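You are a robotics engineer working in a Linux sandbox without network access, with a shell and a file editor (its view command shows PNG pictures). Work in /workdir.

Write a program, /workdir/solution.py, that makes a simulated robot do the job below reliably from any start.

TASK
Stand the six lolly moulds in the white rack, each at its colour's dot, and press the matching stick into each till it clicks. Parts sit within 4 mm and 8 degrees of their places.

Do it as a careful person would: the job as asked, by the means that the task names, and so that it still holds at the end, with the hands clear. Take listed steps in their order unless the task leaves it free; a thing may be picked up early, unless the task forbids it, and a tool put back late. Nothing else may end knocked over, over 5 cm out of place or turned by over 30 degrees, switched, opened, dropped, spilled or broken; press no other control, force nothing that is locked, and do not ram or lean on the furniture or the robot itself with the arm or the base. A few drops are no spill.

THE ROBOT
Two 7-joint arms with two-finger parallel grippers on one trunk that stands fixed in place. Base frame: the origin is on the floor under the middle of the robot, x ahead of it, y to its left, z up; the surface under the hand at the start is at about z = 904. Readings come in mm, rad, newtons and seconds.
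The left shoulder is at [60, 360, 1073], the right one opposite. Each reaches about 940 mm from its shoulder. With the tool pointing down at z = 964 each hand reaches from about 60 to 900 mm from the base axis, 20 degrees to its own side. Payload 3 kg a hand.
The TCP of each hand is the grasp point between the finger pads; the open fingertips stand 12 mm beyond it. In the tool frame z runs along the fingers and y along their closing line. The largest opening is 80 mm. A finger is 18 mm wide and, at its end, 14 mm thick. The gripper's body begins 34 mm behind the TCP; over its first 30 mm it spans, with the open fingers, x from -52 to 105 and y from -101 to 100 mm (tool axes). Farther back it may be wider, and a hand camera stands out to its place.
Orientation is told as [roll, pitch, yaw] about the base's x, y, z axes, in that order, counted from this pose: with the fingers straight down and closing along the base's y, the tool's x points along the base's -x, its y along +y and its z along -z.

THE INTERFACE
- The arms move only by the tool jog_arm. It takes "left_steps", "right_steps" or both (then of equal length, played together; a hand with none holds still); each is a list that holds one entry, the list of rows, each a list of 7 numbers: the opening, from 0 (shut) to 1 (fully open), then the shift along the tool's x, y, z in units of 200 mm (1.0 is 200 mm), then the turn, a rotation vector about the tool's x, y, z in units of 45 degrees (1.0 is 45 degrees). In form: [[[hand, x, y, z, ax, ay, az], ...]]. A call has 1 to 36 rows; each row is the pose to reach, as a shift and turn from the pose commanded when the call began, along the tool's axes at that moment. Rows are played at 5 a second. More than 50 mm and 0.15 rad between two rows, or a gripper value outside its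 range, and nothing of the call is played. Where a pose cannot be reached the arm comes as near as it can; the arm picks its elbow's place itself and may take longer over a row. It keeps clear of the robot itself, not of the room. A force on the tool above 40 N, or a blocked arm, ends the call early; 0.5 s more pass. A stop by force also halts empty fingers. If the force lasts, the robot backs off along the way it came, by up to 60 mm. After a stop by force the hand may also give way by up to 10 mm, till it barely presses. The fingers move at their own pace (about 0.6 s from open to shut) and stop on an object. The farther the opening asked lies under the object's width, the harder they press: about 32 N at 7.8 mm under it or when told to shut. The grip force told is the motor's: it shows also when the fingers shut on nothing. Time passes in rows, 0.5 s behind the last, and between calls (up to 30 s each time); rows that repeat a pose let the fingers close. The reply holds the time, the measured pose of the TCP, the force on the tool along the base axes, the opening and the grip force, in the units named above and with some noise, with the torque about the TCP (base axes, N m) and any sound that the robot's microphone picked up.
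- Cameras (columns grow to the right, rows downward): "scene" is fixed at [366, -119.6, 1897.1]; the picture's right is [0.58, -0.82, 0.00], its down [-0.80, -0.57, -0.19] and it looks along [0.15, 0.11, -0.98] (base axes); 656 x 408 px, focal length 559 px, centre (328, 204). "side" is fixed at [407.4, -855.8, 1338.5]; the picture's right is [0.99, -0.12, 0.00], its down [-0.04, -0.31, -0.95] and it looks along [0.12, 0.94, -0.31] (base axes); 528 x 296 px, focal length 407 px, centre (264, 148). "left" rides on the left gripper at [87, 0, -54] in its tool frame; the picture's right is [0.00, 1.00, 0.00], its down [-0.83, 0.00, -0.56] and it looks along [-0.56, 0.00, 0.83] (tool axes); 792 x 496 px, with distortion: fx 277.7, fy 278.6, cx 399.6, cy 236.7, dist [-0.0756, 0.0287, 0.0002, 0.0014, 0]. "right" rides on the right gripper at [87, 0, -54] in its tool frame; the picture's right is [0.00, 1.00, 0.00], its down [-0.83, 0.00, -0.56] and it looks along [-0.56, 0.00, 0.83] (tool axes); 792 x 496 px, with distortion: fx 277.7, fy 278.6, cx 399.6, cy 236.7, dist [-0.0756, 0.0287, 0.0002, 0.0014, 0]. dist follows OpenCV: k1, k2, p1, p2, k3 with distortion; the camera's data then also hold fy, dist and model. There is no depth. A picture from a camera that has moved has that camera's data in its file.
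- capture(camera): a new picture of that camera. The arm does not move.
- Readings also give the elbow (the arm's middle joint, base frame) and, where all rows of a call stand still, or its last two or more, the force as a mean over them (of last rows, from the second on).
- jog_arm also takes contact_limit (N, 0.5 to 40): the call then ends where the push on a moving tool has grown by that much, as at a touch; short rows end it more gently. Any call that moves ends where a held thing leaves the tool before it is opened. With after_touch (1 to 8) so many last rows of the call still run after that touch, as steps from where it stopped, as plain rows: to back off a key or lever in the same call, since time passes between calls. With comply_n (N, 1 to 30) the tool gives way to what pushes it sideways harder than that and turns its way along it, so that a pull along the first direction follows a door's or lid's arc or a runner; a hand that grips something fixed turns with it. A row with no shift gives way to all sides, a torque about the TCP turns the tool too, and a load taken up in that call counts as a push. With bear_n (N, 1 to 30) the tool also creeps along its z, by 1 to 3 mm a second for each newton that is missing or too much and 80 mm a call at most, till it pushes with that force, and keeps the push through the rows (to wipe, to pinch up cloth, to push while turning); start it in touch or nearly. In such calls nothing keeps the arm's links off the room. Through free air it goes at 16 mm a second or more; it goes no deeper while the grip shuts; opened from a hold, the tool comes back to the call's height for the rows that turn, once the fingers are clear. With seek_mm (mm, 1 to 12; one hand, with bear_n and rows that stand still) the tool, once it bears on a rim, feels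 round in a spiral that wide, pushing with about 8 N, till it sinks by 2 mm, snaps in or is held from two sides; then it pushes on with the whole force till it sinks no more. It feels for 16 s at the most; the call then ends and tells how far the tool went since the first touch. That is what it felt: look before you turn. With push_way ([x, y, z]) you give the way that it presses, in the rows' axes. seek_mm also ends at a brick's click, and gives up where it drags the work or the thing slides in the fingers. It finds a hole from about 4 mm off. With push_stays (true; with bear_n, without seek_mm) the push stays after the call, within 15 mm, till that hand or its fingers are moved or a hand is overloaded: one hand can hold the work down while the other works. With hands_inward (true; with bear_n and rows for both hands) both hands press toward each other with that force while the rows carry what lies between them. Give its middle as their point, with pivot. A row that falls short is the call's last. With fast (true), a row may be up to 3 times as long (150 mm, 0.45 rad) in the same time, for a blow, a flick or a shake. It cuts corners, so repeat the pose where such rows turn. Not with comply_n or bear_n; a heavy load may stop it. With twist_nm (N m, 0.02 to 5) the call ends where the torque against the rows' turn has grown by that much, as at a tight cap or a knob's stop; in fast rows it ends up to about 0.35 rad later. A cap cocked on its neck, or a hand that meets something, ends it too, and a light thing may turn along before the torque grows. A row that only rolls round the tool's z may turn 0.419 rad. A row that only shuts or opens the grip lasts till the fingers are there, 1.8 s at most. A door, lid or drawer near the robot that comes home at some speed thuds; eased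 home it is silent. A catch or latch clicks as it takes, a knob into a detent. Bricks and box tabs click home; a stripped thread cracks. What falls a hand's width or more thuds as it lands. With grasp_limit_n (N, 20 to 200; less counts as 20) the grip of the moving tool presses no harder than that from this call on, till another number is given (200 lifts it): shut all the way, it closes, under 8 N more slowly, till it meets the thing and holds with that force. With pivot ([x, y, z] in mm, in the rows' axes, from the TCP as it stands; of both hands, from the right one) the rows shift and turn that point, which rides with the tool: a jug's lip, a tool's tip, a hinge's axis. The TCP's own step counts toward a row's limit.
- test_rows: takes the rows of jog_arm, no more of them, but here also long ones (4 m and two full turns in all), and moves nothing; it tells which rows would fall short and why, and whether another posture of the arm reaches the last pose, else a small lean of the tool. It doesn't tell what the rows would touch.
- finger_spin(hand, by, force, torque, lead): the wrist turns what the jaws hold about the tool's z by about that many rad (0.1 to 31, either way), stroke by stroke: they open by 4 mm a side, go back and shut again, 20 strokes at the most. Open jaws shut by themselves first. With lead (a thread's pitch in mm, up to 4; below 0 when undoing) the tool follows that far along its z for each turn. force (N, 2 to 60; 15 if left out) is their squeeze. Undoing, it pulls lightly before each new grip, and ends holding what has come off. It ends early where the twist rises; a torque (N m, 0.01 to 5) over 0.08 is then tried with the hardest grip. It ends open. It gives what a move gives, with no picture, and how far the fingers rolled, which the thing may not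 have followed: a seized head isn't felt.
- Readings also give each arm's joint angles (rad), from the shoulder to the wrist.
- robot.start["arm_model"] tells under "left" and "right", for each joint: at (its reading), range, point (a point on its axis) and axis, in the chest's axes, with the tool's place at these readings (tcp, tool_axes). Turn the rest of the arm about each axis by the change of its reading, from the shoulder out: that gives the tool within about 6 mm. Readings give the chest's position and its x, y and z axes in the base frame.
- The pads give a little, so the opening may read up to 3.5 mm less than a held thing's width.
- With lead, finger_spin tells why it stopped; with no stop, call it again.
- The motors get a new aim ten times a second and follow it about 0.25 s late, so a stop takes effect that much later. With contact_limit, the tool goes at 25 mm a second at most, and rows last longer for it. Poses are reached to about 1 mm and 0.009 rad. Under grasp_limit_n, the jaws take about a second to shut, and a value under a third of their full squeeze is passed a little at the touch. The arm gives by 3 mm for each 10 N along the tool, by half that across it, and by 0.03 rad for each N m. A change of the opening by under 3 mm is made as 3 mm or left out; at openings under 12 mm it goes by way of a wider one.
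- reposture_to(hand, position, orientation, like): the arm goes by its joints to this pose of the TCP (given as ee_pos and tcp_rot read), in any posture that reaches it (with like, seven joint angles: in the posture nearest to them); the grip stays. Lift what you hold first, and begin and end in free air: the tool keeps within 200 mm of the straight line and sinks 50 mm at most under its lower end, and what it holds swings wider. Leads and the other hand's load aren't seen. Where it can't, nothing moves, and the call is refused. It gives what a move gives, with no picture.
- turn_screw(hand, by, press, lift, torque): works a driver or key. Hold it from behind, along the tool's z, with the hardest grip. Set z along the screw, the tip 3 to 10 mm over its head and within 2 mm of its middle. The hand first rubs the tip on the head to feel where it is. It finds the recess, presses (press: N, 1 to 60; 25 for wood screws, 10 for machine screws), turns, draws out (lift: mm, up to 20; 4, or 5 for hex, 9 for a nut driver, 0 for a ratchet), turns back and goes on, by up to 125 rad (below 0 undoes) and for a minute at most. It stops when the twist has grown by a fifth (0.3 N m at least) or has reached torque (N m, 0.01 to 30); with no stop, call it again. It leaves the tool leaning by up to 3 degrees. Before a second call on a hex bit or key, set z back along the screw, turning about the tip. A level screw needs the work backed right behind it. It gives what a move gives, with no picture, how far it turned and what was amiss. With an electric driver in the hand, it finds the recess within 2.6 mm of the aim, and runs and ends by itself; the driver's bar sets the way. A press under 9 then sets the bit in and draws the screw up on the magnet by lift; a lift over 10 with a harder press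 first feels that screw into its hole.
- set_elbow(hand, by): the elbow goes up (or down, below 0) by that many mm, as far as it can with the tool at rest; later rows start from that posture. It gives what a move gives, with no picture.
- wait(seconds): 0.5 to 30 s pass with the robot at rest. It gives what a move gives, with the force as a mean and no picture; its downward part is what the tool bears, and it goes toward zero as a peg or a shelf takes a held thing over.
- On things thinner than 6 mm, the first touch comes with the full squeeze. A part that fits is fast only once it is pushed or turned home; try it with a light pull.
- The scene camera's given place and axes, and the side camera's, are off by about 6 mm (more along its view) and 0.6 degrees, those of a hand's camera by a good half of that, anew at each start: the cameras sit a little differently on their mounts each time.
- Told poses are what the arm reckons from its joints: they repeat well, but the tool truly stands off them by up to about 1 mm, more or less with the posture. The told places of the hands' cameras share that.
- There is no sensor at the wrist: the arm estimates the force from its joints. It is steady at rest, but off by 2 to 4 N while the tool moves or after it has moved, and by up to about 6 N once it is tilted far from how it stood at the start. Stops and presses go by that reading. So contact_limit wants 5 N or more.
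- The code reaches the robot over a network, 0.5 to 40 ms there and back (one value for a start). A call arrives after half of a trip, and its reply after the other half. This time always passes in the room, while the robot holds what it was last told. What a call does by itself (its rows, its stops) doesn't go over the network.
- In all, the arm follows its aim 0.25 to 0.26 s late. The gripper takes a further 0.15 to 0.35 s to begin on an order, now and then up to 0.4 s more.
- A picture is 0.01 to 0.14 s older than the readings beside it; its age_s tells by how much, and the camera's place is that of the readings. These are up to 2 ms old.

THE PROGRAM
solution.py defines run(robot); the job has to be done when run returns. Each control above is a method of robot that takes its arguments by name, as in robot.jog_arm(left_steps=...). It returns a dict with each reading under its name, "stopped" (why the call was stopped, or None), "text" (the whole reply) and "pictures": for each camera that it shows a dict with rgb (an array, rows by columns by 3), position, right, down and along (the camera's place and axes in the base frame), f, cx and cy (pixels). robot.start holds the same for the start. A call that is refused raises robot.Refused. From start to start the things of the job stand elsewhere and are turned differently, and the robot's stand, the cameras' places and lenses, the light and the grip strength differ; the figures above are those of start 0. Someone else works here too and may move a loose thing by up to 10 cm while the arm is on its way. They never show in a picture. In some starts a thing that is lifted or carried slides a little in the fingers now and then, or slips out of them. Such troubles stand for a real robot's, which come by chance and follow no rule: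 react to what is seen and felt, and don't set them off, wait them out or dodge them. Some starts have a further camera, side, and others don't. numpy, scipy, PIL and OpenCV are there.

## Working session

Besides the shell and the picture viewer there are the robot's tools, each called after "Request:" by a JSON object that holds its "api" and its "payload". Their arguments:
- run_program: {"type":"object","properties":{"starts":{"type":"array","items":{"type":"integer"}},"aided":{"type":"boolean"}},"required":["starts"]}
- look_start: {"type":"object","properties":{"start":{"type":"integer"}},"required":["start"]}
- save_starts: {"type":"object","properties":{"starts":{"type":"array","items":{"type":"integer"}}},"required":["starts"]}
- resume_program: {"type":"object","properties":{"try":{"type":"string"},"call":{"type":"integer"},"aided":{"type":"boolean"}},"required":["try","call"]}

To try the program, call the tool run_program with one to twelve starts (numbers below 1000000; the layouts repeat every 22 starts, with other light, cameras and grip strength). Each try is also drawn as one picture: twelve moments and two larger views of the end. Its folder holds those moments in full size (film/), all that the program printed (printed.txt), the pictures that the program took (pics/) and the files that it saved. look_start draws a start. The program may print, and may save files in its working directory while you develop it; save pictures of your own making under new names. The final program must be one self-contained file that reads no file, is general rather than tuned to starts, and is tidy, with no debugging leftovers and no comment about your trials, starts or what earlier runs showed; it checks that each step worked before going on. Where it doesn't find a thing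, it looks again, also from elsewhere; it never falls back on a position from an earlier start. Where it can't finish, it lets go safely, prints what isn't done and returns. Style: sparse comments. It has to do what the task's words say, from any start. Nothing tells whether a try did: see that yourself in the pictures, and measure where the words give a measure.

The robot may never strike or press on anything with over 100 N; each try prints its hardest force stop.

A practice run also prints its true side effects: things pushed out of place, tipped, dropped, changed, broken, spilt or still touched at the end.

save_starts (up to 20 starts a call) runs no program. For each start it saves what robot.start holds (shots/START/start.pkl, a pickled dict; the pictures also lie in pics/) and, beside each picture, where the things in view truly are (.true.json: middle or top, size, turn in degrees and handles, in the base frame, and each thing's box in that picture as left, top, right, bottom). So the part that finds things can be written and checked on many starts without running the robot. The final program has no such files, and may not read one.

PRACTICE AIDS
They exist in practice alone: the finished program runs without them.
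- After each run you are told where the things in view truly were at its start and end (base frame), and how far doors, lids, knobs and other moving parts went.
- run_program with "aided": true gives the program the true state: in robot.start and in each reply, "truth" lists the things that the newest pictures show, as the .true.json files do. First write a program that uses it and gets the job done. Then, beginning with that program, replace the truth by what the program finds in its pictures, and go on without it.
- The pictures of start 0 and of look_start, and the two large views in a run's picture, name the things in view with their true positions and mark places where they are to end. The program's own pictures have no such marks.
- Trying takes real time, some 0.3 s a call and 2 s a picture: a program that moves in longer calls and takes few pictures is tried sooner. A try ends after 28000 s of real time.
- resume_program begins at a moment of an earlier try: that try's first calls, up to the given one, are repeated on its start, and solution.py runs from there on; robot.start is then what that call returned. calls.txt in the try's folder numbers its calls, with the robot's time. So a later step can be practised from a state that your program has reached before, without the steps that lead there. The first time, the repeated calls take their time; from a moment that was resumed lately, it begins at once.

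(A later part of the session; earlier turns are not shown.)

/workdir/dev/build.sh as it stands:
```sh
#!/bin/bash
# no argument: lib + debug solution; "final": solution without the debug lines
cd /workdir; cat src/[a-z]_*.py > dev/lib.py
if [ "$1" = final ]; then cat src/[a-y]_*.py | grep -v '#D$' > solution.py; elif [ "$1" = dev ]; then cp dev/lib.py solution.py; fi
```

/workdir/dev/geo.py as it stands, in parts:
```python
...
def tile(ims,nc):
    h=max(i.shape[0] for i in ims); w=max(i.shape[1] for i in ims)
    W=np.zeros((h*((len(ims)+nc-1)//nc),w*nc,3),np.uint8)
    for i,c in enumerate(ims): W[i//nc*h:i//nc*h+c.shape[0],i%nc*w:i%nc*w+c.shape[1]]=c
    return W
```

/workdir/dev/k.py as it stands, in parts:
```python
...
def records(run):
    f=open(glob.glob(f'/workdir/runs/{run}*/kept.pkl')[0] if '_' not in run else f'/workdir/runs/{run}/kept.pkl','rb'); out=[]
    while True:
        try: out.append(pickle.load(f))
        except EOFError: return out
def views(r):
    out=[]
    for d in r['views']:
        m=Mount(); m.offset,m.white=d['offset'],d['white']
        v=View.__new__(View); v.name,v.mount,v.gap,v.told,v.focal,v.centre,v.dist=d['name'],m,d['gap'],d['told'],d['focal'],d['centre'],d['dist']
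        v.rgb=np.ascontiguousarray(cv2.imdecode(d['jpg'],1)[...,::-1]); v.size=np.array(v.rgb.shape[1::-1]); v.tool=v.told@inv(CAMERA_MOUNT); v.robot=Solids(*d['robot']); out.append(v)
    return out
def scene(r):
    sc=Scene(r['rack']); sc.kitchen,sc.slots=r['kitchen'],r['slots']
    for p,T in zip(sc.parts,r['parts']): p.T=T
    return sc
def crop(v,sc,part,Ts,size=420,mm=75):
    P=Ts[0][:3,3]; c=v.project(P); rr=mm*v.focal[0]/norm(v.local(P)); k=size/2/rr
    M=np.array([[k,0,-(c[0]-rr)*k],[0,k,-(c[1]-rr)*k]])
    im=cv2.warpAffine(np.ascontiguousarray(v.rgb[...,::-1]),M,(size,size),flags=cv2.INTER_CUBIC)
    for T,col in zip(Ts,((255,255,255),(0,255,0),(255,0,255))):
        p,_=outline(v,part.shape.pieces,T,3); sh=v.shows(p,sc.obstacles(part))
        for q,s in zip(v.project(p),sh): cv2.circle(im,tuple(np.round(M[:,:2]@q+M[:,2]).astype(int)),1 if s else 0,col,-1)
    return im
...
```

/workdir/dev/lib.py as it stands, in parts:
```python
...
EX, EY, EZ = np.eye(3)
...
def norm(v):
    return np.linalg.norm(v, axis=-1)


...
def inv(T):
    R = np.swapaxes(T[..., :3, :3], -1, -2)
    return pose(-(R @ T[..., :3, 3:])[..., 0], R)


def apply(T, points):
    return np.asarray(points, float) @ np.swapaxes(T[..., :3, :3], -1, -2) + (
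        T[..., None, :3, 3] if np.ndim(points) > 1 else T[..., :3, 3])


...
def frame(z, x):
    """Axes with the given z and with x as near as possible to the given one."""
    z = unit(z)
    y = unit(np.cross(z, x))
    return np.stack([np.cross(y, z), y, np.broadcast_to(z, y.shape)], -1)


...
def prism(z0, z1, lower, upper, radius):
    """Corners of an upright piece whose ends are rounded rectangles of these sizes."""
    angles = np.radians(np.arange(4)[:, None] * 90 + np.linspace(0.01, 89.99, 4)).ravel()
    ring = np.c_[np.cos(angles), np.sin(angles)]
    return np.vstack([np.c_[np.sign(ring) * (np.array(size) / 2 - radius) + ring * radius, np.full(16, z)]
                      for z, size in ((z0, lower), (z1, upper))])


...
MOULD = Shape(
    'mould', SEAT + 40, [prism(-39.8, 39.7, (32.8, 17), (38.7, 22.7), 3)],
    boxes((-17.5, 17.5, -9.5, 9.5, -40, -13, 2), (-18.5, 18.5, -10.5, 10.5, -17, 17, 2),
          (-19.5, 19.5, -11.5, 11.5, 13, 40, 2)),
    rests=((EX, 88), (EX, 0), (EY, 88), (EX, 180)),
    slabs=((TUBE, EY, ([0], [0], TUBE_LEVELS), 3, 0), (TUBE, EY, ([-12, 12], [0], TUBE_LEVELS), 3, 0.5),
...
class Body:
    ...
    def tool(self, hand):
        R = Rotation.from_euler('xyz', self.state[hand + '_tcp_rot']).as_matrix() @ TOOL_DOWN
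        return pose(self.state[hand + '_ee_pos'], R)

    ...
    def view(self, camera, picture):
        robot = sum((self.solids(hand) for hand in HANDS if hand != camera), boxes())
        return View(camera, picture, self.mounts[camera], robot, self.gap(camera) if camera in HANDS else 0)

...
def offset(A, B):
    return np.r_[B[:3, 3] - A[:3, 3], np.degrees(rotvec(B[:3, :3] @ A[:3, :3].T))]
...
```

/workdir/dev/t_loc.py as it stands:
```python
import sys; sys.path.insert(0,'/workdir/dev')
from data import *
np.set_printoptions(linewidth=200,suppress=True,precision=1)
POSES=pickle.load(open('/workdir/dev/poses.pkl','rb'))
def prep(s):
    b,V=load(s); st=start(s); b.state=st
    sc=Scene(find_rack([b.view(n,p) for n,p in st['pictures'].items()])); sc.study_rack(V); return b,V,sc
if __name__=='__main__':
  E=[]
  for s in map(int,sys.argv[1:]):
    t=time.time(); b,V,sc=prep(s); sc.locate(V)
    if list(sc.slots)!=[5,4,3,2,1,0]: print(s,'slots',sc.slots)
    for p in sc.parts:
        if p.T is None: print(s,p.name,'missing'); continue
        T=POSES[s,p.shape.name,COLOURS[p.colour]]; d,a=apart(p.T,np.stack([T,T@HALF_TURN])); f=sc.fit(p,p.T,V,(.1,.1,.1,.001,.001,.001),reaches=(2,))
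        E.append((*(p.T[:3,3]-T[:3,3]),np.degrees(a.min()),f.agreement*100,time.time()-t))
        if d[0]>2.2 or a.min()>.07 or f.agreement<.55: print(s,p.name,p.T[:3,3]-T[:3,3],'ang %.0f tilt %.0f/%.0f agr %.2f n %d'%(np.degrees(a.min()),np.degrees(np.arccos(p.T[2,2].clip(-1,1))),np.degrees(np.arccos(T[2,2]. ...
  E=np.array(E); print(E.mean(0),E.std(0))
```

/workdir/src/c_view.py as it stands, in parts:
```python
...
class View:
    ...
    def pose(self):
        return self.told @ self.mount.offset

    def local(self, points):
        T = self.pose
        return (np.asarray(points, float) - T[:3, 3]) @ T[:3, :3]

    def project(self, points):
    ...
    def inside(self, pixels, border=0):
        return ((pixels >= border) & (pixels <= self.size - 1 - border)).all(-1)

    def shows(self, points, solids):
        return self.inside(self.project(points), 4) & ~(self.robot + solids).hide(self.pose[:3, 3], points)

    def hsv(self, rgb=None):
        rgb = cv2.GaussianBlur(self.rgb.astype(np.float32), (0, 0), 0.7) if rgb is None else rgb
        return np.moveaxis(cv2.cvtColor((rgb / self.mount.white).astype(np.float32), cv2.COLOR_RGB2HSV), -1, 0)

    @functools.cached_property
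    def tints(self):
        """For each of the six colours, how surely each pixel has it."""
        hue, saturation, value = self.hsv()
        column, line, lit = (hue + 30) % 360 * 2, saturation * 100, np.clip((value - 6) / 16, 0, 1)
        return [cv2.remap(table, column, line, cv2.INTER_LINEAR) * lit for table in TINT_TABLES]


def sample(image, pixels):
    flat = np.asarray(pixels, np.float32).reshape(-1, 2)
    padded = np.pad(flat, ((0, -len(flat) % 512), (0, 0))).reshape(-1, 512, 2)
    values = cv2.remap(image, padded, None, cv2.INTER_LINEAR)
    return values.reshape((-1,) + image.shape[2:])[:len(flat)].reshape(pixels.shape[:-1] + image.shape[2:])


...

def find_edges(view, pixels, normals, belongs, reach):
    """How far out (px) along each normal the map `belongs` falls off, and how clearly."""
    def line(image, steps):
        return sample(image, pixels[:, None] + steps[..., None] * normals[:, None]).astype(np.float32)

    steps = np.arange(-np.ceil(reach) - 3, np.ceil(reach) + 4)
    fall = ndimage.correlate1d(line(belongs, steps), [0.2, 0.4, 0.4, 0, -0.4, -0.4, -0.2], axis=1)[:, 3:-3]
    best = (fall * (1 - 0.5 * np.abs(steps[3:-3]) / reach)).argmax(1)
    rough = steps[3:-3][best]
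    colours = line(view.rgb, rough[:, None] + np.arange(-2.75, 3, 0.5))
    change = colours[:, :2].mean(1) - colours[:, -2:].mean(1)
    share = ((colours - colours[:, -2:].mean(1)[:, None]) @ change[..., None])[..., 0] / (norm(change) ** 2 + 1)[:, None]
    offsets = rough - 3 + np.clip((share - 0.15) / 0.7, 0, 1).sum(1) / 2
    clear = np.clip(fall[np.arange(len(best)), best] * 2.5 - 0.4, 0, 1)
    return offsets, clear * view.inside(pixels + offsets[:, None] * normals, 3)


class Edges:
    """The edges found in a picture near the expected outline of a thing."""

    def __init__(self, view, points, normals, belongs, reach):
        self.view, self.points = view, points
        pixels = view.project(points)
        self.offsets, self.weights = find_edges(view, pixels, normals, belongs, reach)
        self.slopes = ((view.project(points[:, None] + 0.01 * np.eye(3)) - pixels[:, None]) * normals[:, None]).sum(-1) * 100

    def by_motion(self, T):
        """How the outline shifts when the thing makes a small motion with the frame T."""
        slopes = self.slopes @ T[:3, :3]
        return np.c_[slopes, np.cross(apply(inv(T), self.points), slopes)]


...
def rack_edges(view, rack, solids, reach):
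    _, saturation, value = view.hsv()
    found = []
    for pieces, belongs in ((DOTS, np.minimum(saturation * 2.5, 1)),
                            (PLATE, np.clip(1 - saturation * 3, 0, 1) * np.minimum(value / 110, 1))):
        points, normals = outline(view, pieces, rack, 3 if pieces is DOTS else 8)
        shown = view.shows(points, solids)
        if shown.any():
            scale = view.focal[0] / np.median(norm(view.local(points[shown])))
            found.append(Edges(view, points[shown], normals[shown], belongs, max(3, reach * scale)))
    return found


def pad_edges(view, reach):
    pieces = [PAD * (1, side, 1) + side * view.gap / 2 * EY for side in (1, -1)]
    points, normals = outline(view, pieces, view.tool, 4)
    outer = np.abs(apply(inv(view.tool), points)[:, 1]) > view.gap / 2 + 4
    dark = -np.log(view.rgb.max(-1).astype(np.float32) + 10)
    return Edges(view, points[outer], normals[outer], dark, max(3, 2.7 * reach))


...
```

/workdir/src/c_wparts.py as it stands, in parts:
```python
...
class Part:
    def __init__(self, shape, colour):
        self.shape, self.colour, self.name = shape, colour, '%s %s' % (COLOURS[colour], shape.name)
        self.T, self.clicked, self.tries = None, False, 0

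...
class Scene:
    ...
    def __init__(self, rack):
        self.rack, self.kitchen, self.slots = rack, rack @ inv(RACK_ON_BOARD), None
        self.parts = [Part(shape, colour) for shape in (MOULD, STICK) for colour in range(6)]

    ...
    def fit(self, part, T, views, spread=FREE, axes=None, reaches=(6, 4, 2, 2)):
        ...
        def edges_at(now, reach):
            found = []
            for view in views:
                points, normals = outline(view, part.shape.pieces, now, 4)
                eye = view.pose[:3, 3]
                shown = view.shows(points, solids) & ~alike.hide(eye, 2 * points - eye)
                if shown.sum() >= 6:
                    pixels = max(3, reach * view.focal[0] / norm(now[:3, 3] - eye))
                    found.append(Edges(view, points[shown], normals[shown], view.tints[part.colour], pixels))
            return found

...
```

View /workdir/v/a.png

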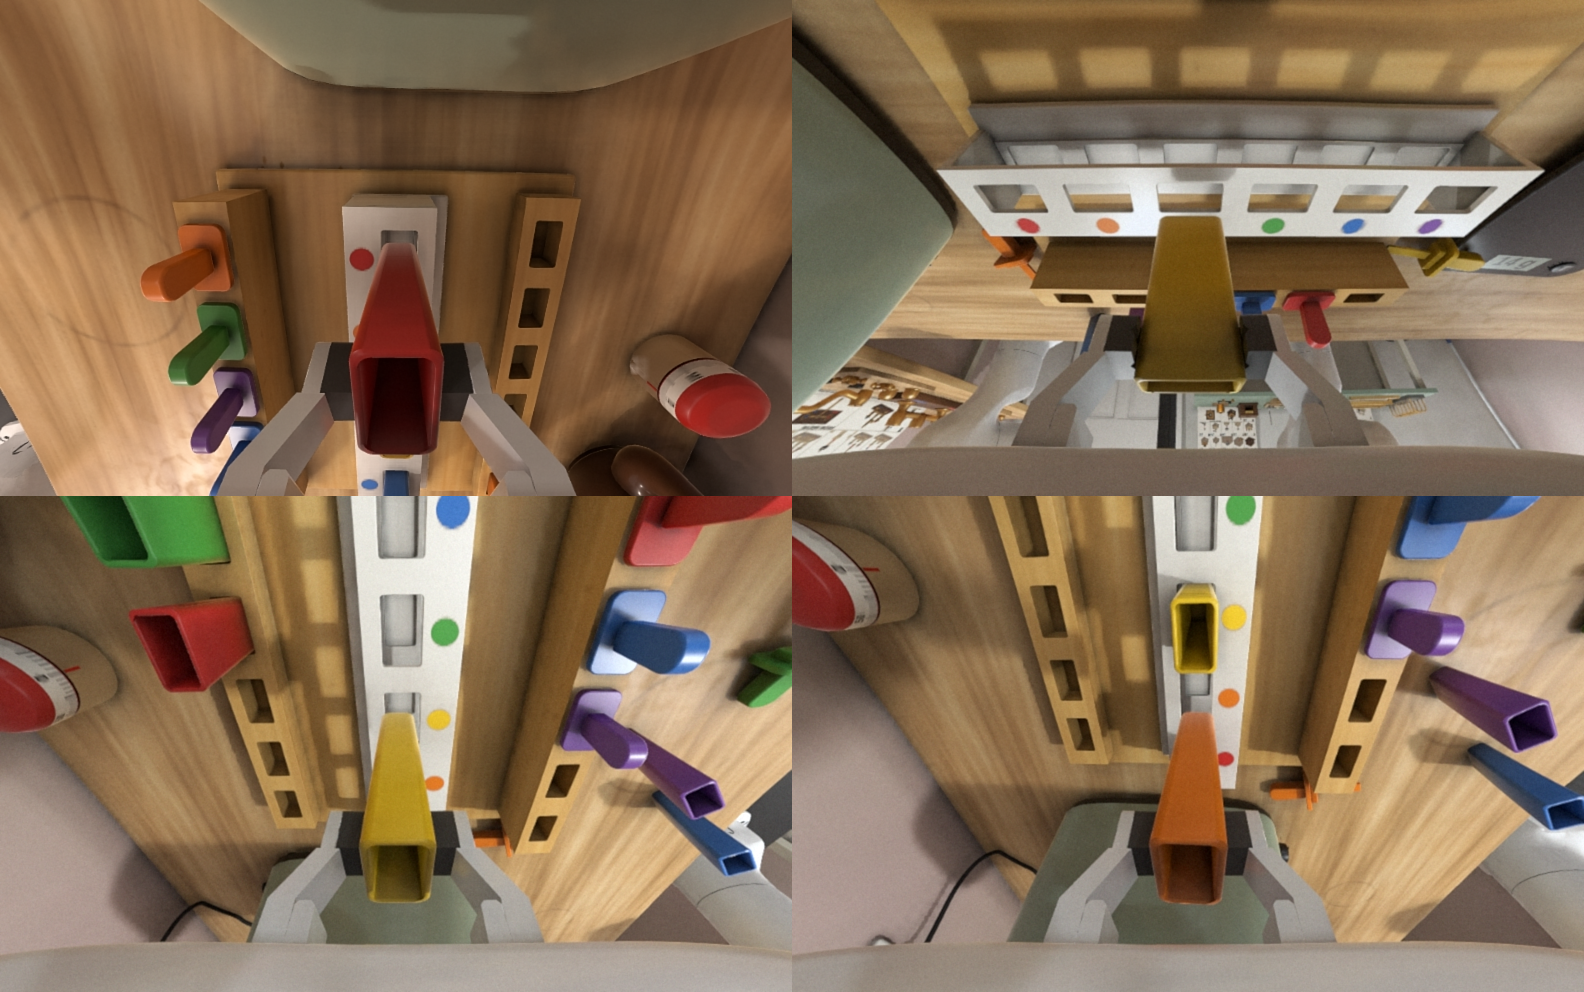

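```bash
cd /workdir && cp -r src /tmp/src_v1 && python3 - <<'EOF'
p='src/c_view.py'; s=open(p).read()
old=s[s.index('def find_edges('):s.index('class Edges')]
new='''def find_edges(view, pixels, normals, belongs, reach, run):
    """How far out (px) along each normal the thing ends, and how clearly.

    The map `belongs` fails where a face is glossy, so smooth stretches up to `run` px long count as the thing's too.
    """
    def line(image, steps):
        return sample(image, pixels[:, None] + steps[..., None] * normals[:, None]).astype(np.float32)

    span = int(np.ceil(reach))
    steps = np.arange(-span - 3 - int(run), span + 4)
    shades, own = line(view.shades, steps), line(belongs, steps)
    rough = np.cumsum(3 * np.maximum(norm(np.diff(shades, axis=1, prepend=shades[:, :1])) - 0.04, 0) + 0.01, 1)
    joined = np.exp(np.maximum.accumulate(np.log(own + 1e-6) + rough, 1) - rough)
    last = lambda values, shift: values[:, len(steps) - 2 * span - 4 + shift:len(steps) - 3 + shift]
    jump = norm(last(shades, 2) - last(shades, -2) + last(shades, 1) - last(shades, -1)) / 2
    fall = (np.clip((jump - 0.06) / 0.16, 0, 1) * jump / (ndimage.maximum_filter1d(jump, 5) + 1e-6)
            * (np.maximum(last(joined, -2), last(joined, -3)) - (last(own, 2) + last(own, 3)) / 2))
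    best = (fall * (1 - 0.5 * np.abs(np.arange(-span, span + 1)) / reach)).argmax(1)
    colours = line(view.rgb, best[:, None] - span + np.arange(-2.75, 3, 0.5))
    change = colours[:, :2].mean(1) - colours[:, -2:].mean(1)
    share = ((colours - colours[:, -2:].mean(1)[:, None]) @ change[..., None])[..., 0] / (norm(change) ** 2 + 1)[:, None]
    offsets = best - span - 3 + np.clip((share - 0.15) / 0.7, 0, 1).sum(1) / 2
    clear = np.clip(fall[np.arange(len(best)), best] * 2.5 - 0.4, 0, 1)
    return offsets, clear * view.inside(pixels + offsets[:, None] * normals, 3)


'''
s=s.replace(old,new)
s=s.replace('''    def __init__(self, view, points, normals, belongs, reach):
        self.view, self.points = view, points
        pixels = view.project(points)
        self.offsets, self.weights = find_edges(view, pixels, normals, belongs, reach)
''','''    def __init__(self, view, points, normals, belongs, reach, run=0):
        self.view, self.points = view, points
        pixels, scale = view.project(points), view.focal[0] / np.median(norm(view.local(points)))
        self.offsets, self.weights = find_edges(view, pixels, normals, belongs, max(3, reach * scale), run * scale)
''')
s=s.replace('''    @functools.cached_property
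    def tints''','''    @functools.cached_property
    def shades(self):
        return np.log(cv2.GaussianBlur(self.rgb.astype(np.float32), (0, 0), 0.8) + 14)

    @functools.cached_property
    def tints''')
s=s.replace('''            scale = view.focal[0] / np.median(norm(view.local(points[shown])))
            found.append(Edges(view, points[shown], normals[shown], belongs, max(3, reach * scale)))''','''            found.append(Edges(view, points[shown], normals[shown], belongs, reach))''')
s=s.replace('''    dark = -np.log(view.rgb.max(-1).astype(np.float32) + 10)
    return Edges(view, points[outer], normals[outer], dark, max(3, 2.7 * reach))''','''    shade = view.shades.max(-1)
    dark = np.clip(1.2 + np.median(sample(shade, view.project(np.stack([apply(view.tool, piece.mean(0)) for piece in pieces])))) - shade, 0, 1)
    return Edges(view, points[outer], normals[outer], dark, reach)''')
open(p,'w').write(s)
p='src/c_wparts.py'; s=open(p).read()
s=s.replace('''                    pixels = max(3, reach * view.focal[0] / norm(now[:3, 3] - eye))
                    found.append(Edges(view, points[shown], normals[shown], view.tints[part.colour], pixels))''','''                    found.append(Edges(view, points[shown], normals[shown], view.tints[part.colour], reach, 16))''')
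open(p,'w').write(s)
EOF
bash dev/build.sh; cat > dev/t_hand.py <<'EOF'
"""in-hand fits of upright moulds (first look after the lift), against the truth"""
import sys; sys.path.insert(0,'/workdir/dev')
from k import *
def cases(runs):
    for run in runs:
        ref=None
        for r in records(run):
            if r['kind']=='hover': ref=None; first=True
            if r['kind']!='hand': continue
            sc=scene(r); p=sc.parts[r['part']]; v=views(r)[0]; t=r['truth'].get(p.name)
            if first and t and t['tilt']==0:
                T=v.tool@inv(r['load'][1]); x=T[:3,0]; T=pose(t['centre'],frame(EZ,x)); ref=inv(v.tool)@T; ref[1,3]=np.round(ref[1,3]/4)*4*(abs(ref[1,3])>3)
            first=False
            if ref is not None: yield run,r,sc,p,v,v.tool@ref
if __name__=='__main__':
    E=[]; ims=[]
    for run,r,sc,p,v,T in cases(sys.argv[1:]):
        f=sc.fit(p,T,[v],(2,.4,2,.02,.08,.02),v.tool,reaches=(4,3,2,2)); e=offset(inv(v.tool)@T,inv(v.tool)@f.T)
        foot=apply(inv(v.tool)@f.T,(0,0,-40.))-apply(inv(v.tool)@T,(0,0,-40.))
        E.append(np.r_[e,foot,f.agreement*100])
        if abs(e[4])>2.5 or f.agreement<.6: print(run,int(r['time']),p.name,E[-1]); ims.append(crop(v,sc,p,[f.T],300))
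    E=np.array(E); print(len(E),'\n',E.mean(0),'\n',E.std(0))
    if ims: cv2.imwrite('/workdir/v/a.png',tile(ims[:15],5))
EOF
OMP_NUM_THREADS=1 python3 dev/t_hand.py 011_start13 011_start2 011_start10 | tail -40
```

```text
011_start13 113 purple mould [-1.5 -0.1  1.9  0.6 -4.6  0.3 -4.6 -0.4  2.6 79.7]
011_start13 137 purple mould [ 0.2 -0.3  0.5  0.7 -0.8 -0.1 -0.3 -0.8  0.6 54.7]
011_start13 304 red mould [-3.8 -0.1 -0.1  0.1 -4.2 -0.1 -6.2 -0.1 -1.7 54.5]
011_start13 309 red mould [-3.1  0.1 -0.  -0.  -3.3 -0.3 -5.   0.3 -1.2 50.9]
011_start13 314 red mould [-3.1  0.  -0.   0.1 -3.3 -0.3 -5.   0.1 -1.3 50.7]
011_start2 151 yellow mould [-0.5 -0.   0.6  0.  -0.8  0.  -1.  -0.   0.4 50.9]
011_start2 153 yellow mould [-0.3 -0.1  0.4  0.  -0.6  0.2 -0.8 -0.2  0.3 54.2]
011_start2 158 yellow mould [-0.3 -0.1  0.5  0.1 -0.5  0.  -0.6 -0.1  0.4 53.8]
011_start10 527 purple mould [-0.2 -0.2 -0.2  0.3 -0.3 -0.1 -0.4 -0.5 -0.2 52. ]
011_start10 967 red mould [-2.8 -0.4  0.1  0.5 -4.  -0.1 -5.5 -0.8 -0.7 59.8]
011_start10 975 red mould [-1.8 -0.3 -0.2  0.6 -3.   0.3 -3.8 -0.8 -0.8 64.1]
011_start10 990 red mould [ 0.2 -0.1 -0.4  0.2  0.   0.1  0.2 -0.2 -0.4 49.2]
117 
 [-0.9 -0.1 -0.1  0.3 -0.8  0.1 -1.4 -0.2 -0.2 70.7] 
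 [0.7 0.2 0.5 0.2 0.9 0.2 1.1 0.3 0.6 7.5]
```

View /workdir/v/a.png

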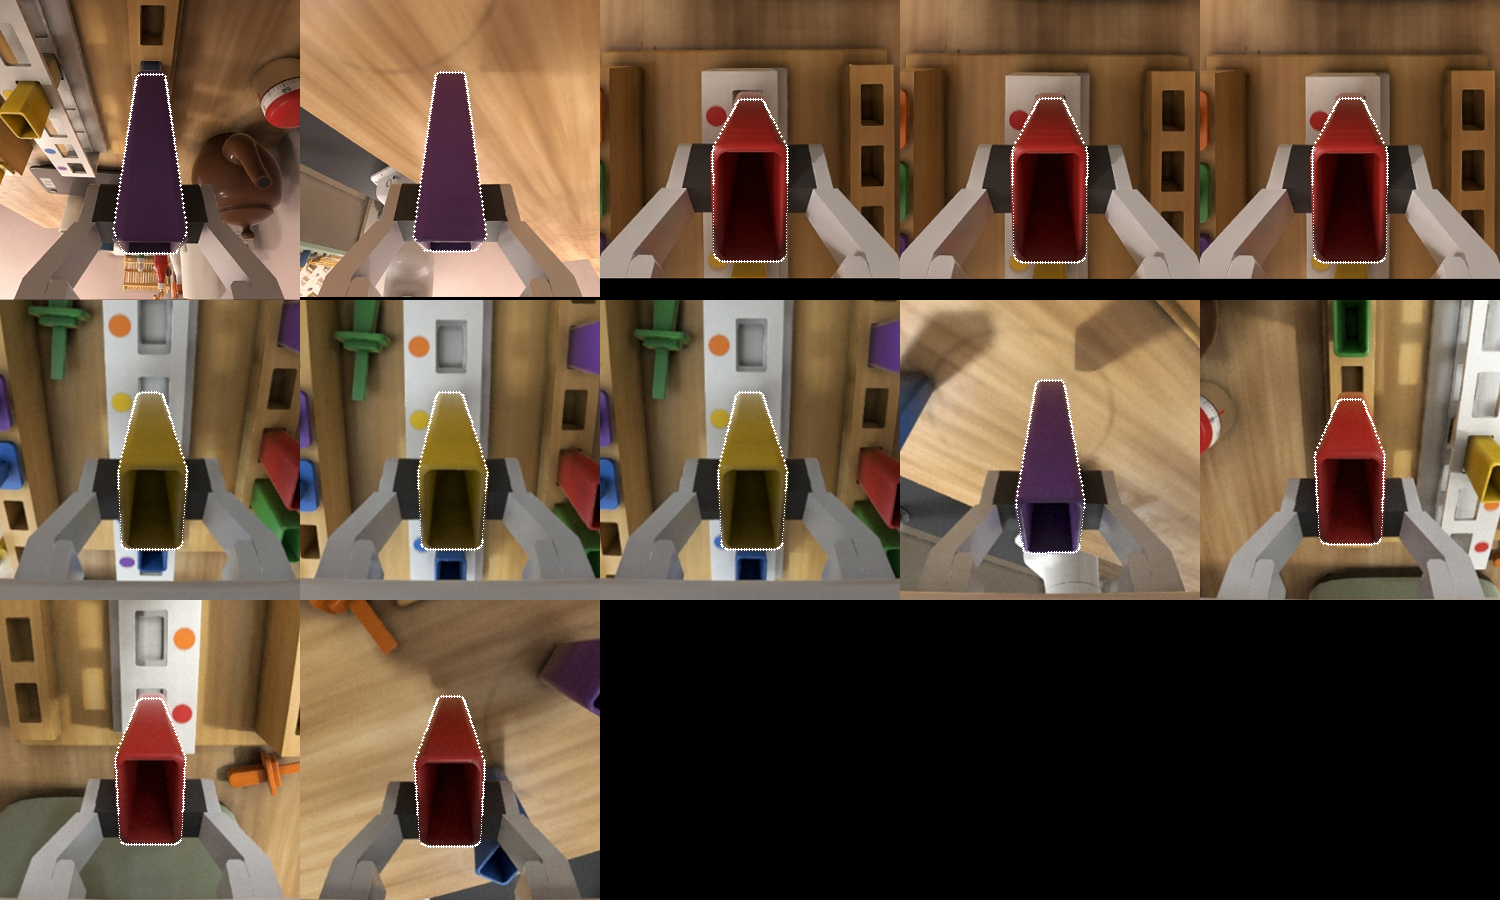

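```bash
cd /workdir && cat > dev/t_hand2.py <<'EOF'
import sys; sys.path.insert(0,'/workdir/dev')
from t_hand import *
C=list(cases(sys.argv[1:]))
C=[c for i,c in enumerate(C) if c[0]!='011_start10' or i%3==0]
for b,bt in ((0,0),(0.8,0),(1.4,0),(1.4,0.5)):
    MOULD.pieces=[np.vstack([prism(-39.8,-39.8+b,(32.8-2*b,17-2*b),(32.9,17.1),3),prism(39.7-bt,39.7,(38.7,22.7),(38.7-2*bt,22.7-2*bt),3)])]
    for spread,reaches in (((2,.4,2,.02,.08,.02),(4,3,2,2)),((1,.4,1,.01,.01,.01),(3,2,1.5))):
        E=[]
        for run,r,sc,p,v,T in C:
            f=sc.fit(p,T,[v],spread,v.tool,reaches=reaches); e=offset(inv(v.tool)@T,inv(v.tool)@f.T)
            E.append(np.r_[e,apply(inv(v.tool)@f.T,(0,0,-40.))-apply(inv(v.tool)@T,(0,0,-40.)),f.agreement*100])
        E=np.array(E); print(b,bt,np.median(E,0),E.std(0)[6:],np.abs(E).max(0)[6:9],E[:,9].min().round())
EOF
OMP_NUM_THREADS=1 python3 dev/t_hand2.py 011_start13 011_start2 011_start10
```

```text
0 0 [-0.8 -0.  -0.1  0.2 -0.7  0.1 -1.3 -0.1 -0.2 71.8] [1.2 0.3 0.7 9.7] [6.2 0.8 2.7] 49.0
0 0 [-0.7 -0.  -0.2  0.1 -0.2  0.  -0.8 -0.  -0.2 71. ] [0.5 0.3 0.4 9.3] [1.9 0.6 1.1] 47.0
0.8 0 [-0.7 -0.  -0.2  0.1 -0.4  0.1 -0.8 -0.1 -0.3 71.7] [1.3 0.3 0.7 9.2] [6.1 0.8 2.8] 49.0
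0.8 0 [-0.4 -0.  -0.3  0.  -0.1  0.  -0.5 -0.1 -0.3 70.9] [0.4 0.3 0.4 9.3] [1.5 0.6 1.1] 47.0
1.4 0 [-0.5 -0.  -0.3  0.1 -0.1  0.1 -0.6 -0.1 -0.3 70.8] [1.3 0.3 0.7 9. ] [5.9 0.8 2.8] 50.0
1.4 0 [-0.3 -0.  -0.3  0.  -0.   0.  -0.3 -0.  -0.3 71.1] [0.4 0.3 0.4 9.3] [1.2 0.6 1.2] 47.0
1.4 0.5 [-0.5 -0.  -0.5  0.1 -0.   0.1 -0.4 -0.1 -0.6 70.5] [1.3 0.3 0.7 9.3] [5.5 0.8 2.6] 47.0
1.4 0.5 [-0.3 -0.  -0.5  0.1  0.   0.  -0.3 -0.  -0.5 70.7] [0.4 0.2 0.4 9.4] [1.2 0.6 1.3] 48.0
```

```bash
cd /workdir && cat dev/t_locall.sh; time bash dev/t_locall.sh 2>&1 | tail -50
```

```text
cd /workdir; bash dev/build.sh; export OMP_NUM_THREADS=1 OPENBLAS_NUM_THREADS=1
python3 dev/t_loc.py 1 2 3 4 5 6 7 8 9 11 > /tmp/f1.txt 2>&1 & python3 dev/t_loc.py 12 14 15 16 17 18 19 20 21 0 10 > /tmp/f2.txt 2>&1; wait; cat /tmp/f1.txt /tmp/f2.txt
4 orange stick [ 0.5 -0.1  0.8] ang 2 tilt 102/101 agr 0.53 n 334
6 yellow stick [-0.  -1.9  1.1] ang 2 tilt 102/102 agr 0.77 n 314
9 orange mould [ 1.7 -1.8  0.4] ang 2 tilt 88/88 agr 0.72 n 333
9 green stick [ 0.8 -2.   0.7] ang 1 tilt 111/111 agr 0.64 n 353
[ 0.  -0.2  0.3  0.9 80.  21.6] [0.5 0.5 0.4 0.8 6.3 0.8]
12 orange mould [ 0.6  0.2 -0.2] ang 5 tilt 88/88 agr 0.83 n 340
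17 yellow mould [ 1.9 -0.8  1.7] ang 2 tilt 89/88 agr 0.75 n 264
17 green stick [-0.9  1.   0.7] ang 4 tilt 102/101 agr 0.73 n 344
18 yellow stick [0.5 0.3 0.7] ang 2 tilt 0/0 agr 0.53 n 216
19 orange mould [ 0.9 -0.6  0.1] ang 6 tilt 88/91 agr 0.88 n 335
21 orange mould [-0.2  0.  -0.5] ang 4 tilt 88/91 agr 0.82 n 348
[-0.1  0.   0.   1.  79.2 21.8] [0.5 0.6 0.5 1.1 7.  0.7]
real	4m1.006s
user	7m17.389s
sys	0m12.595s
```

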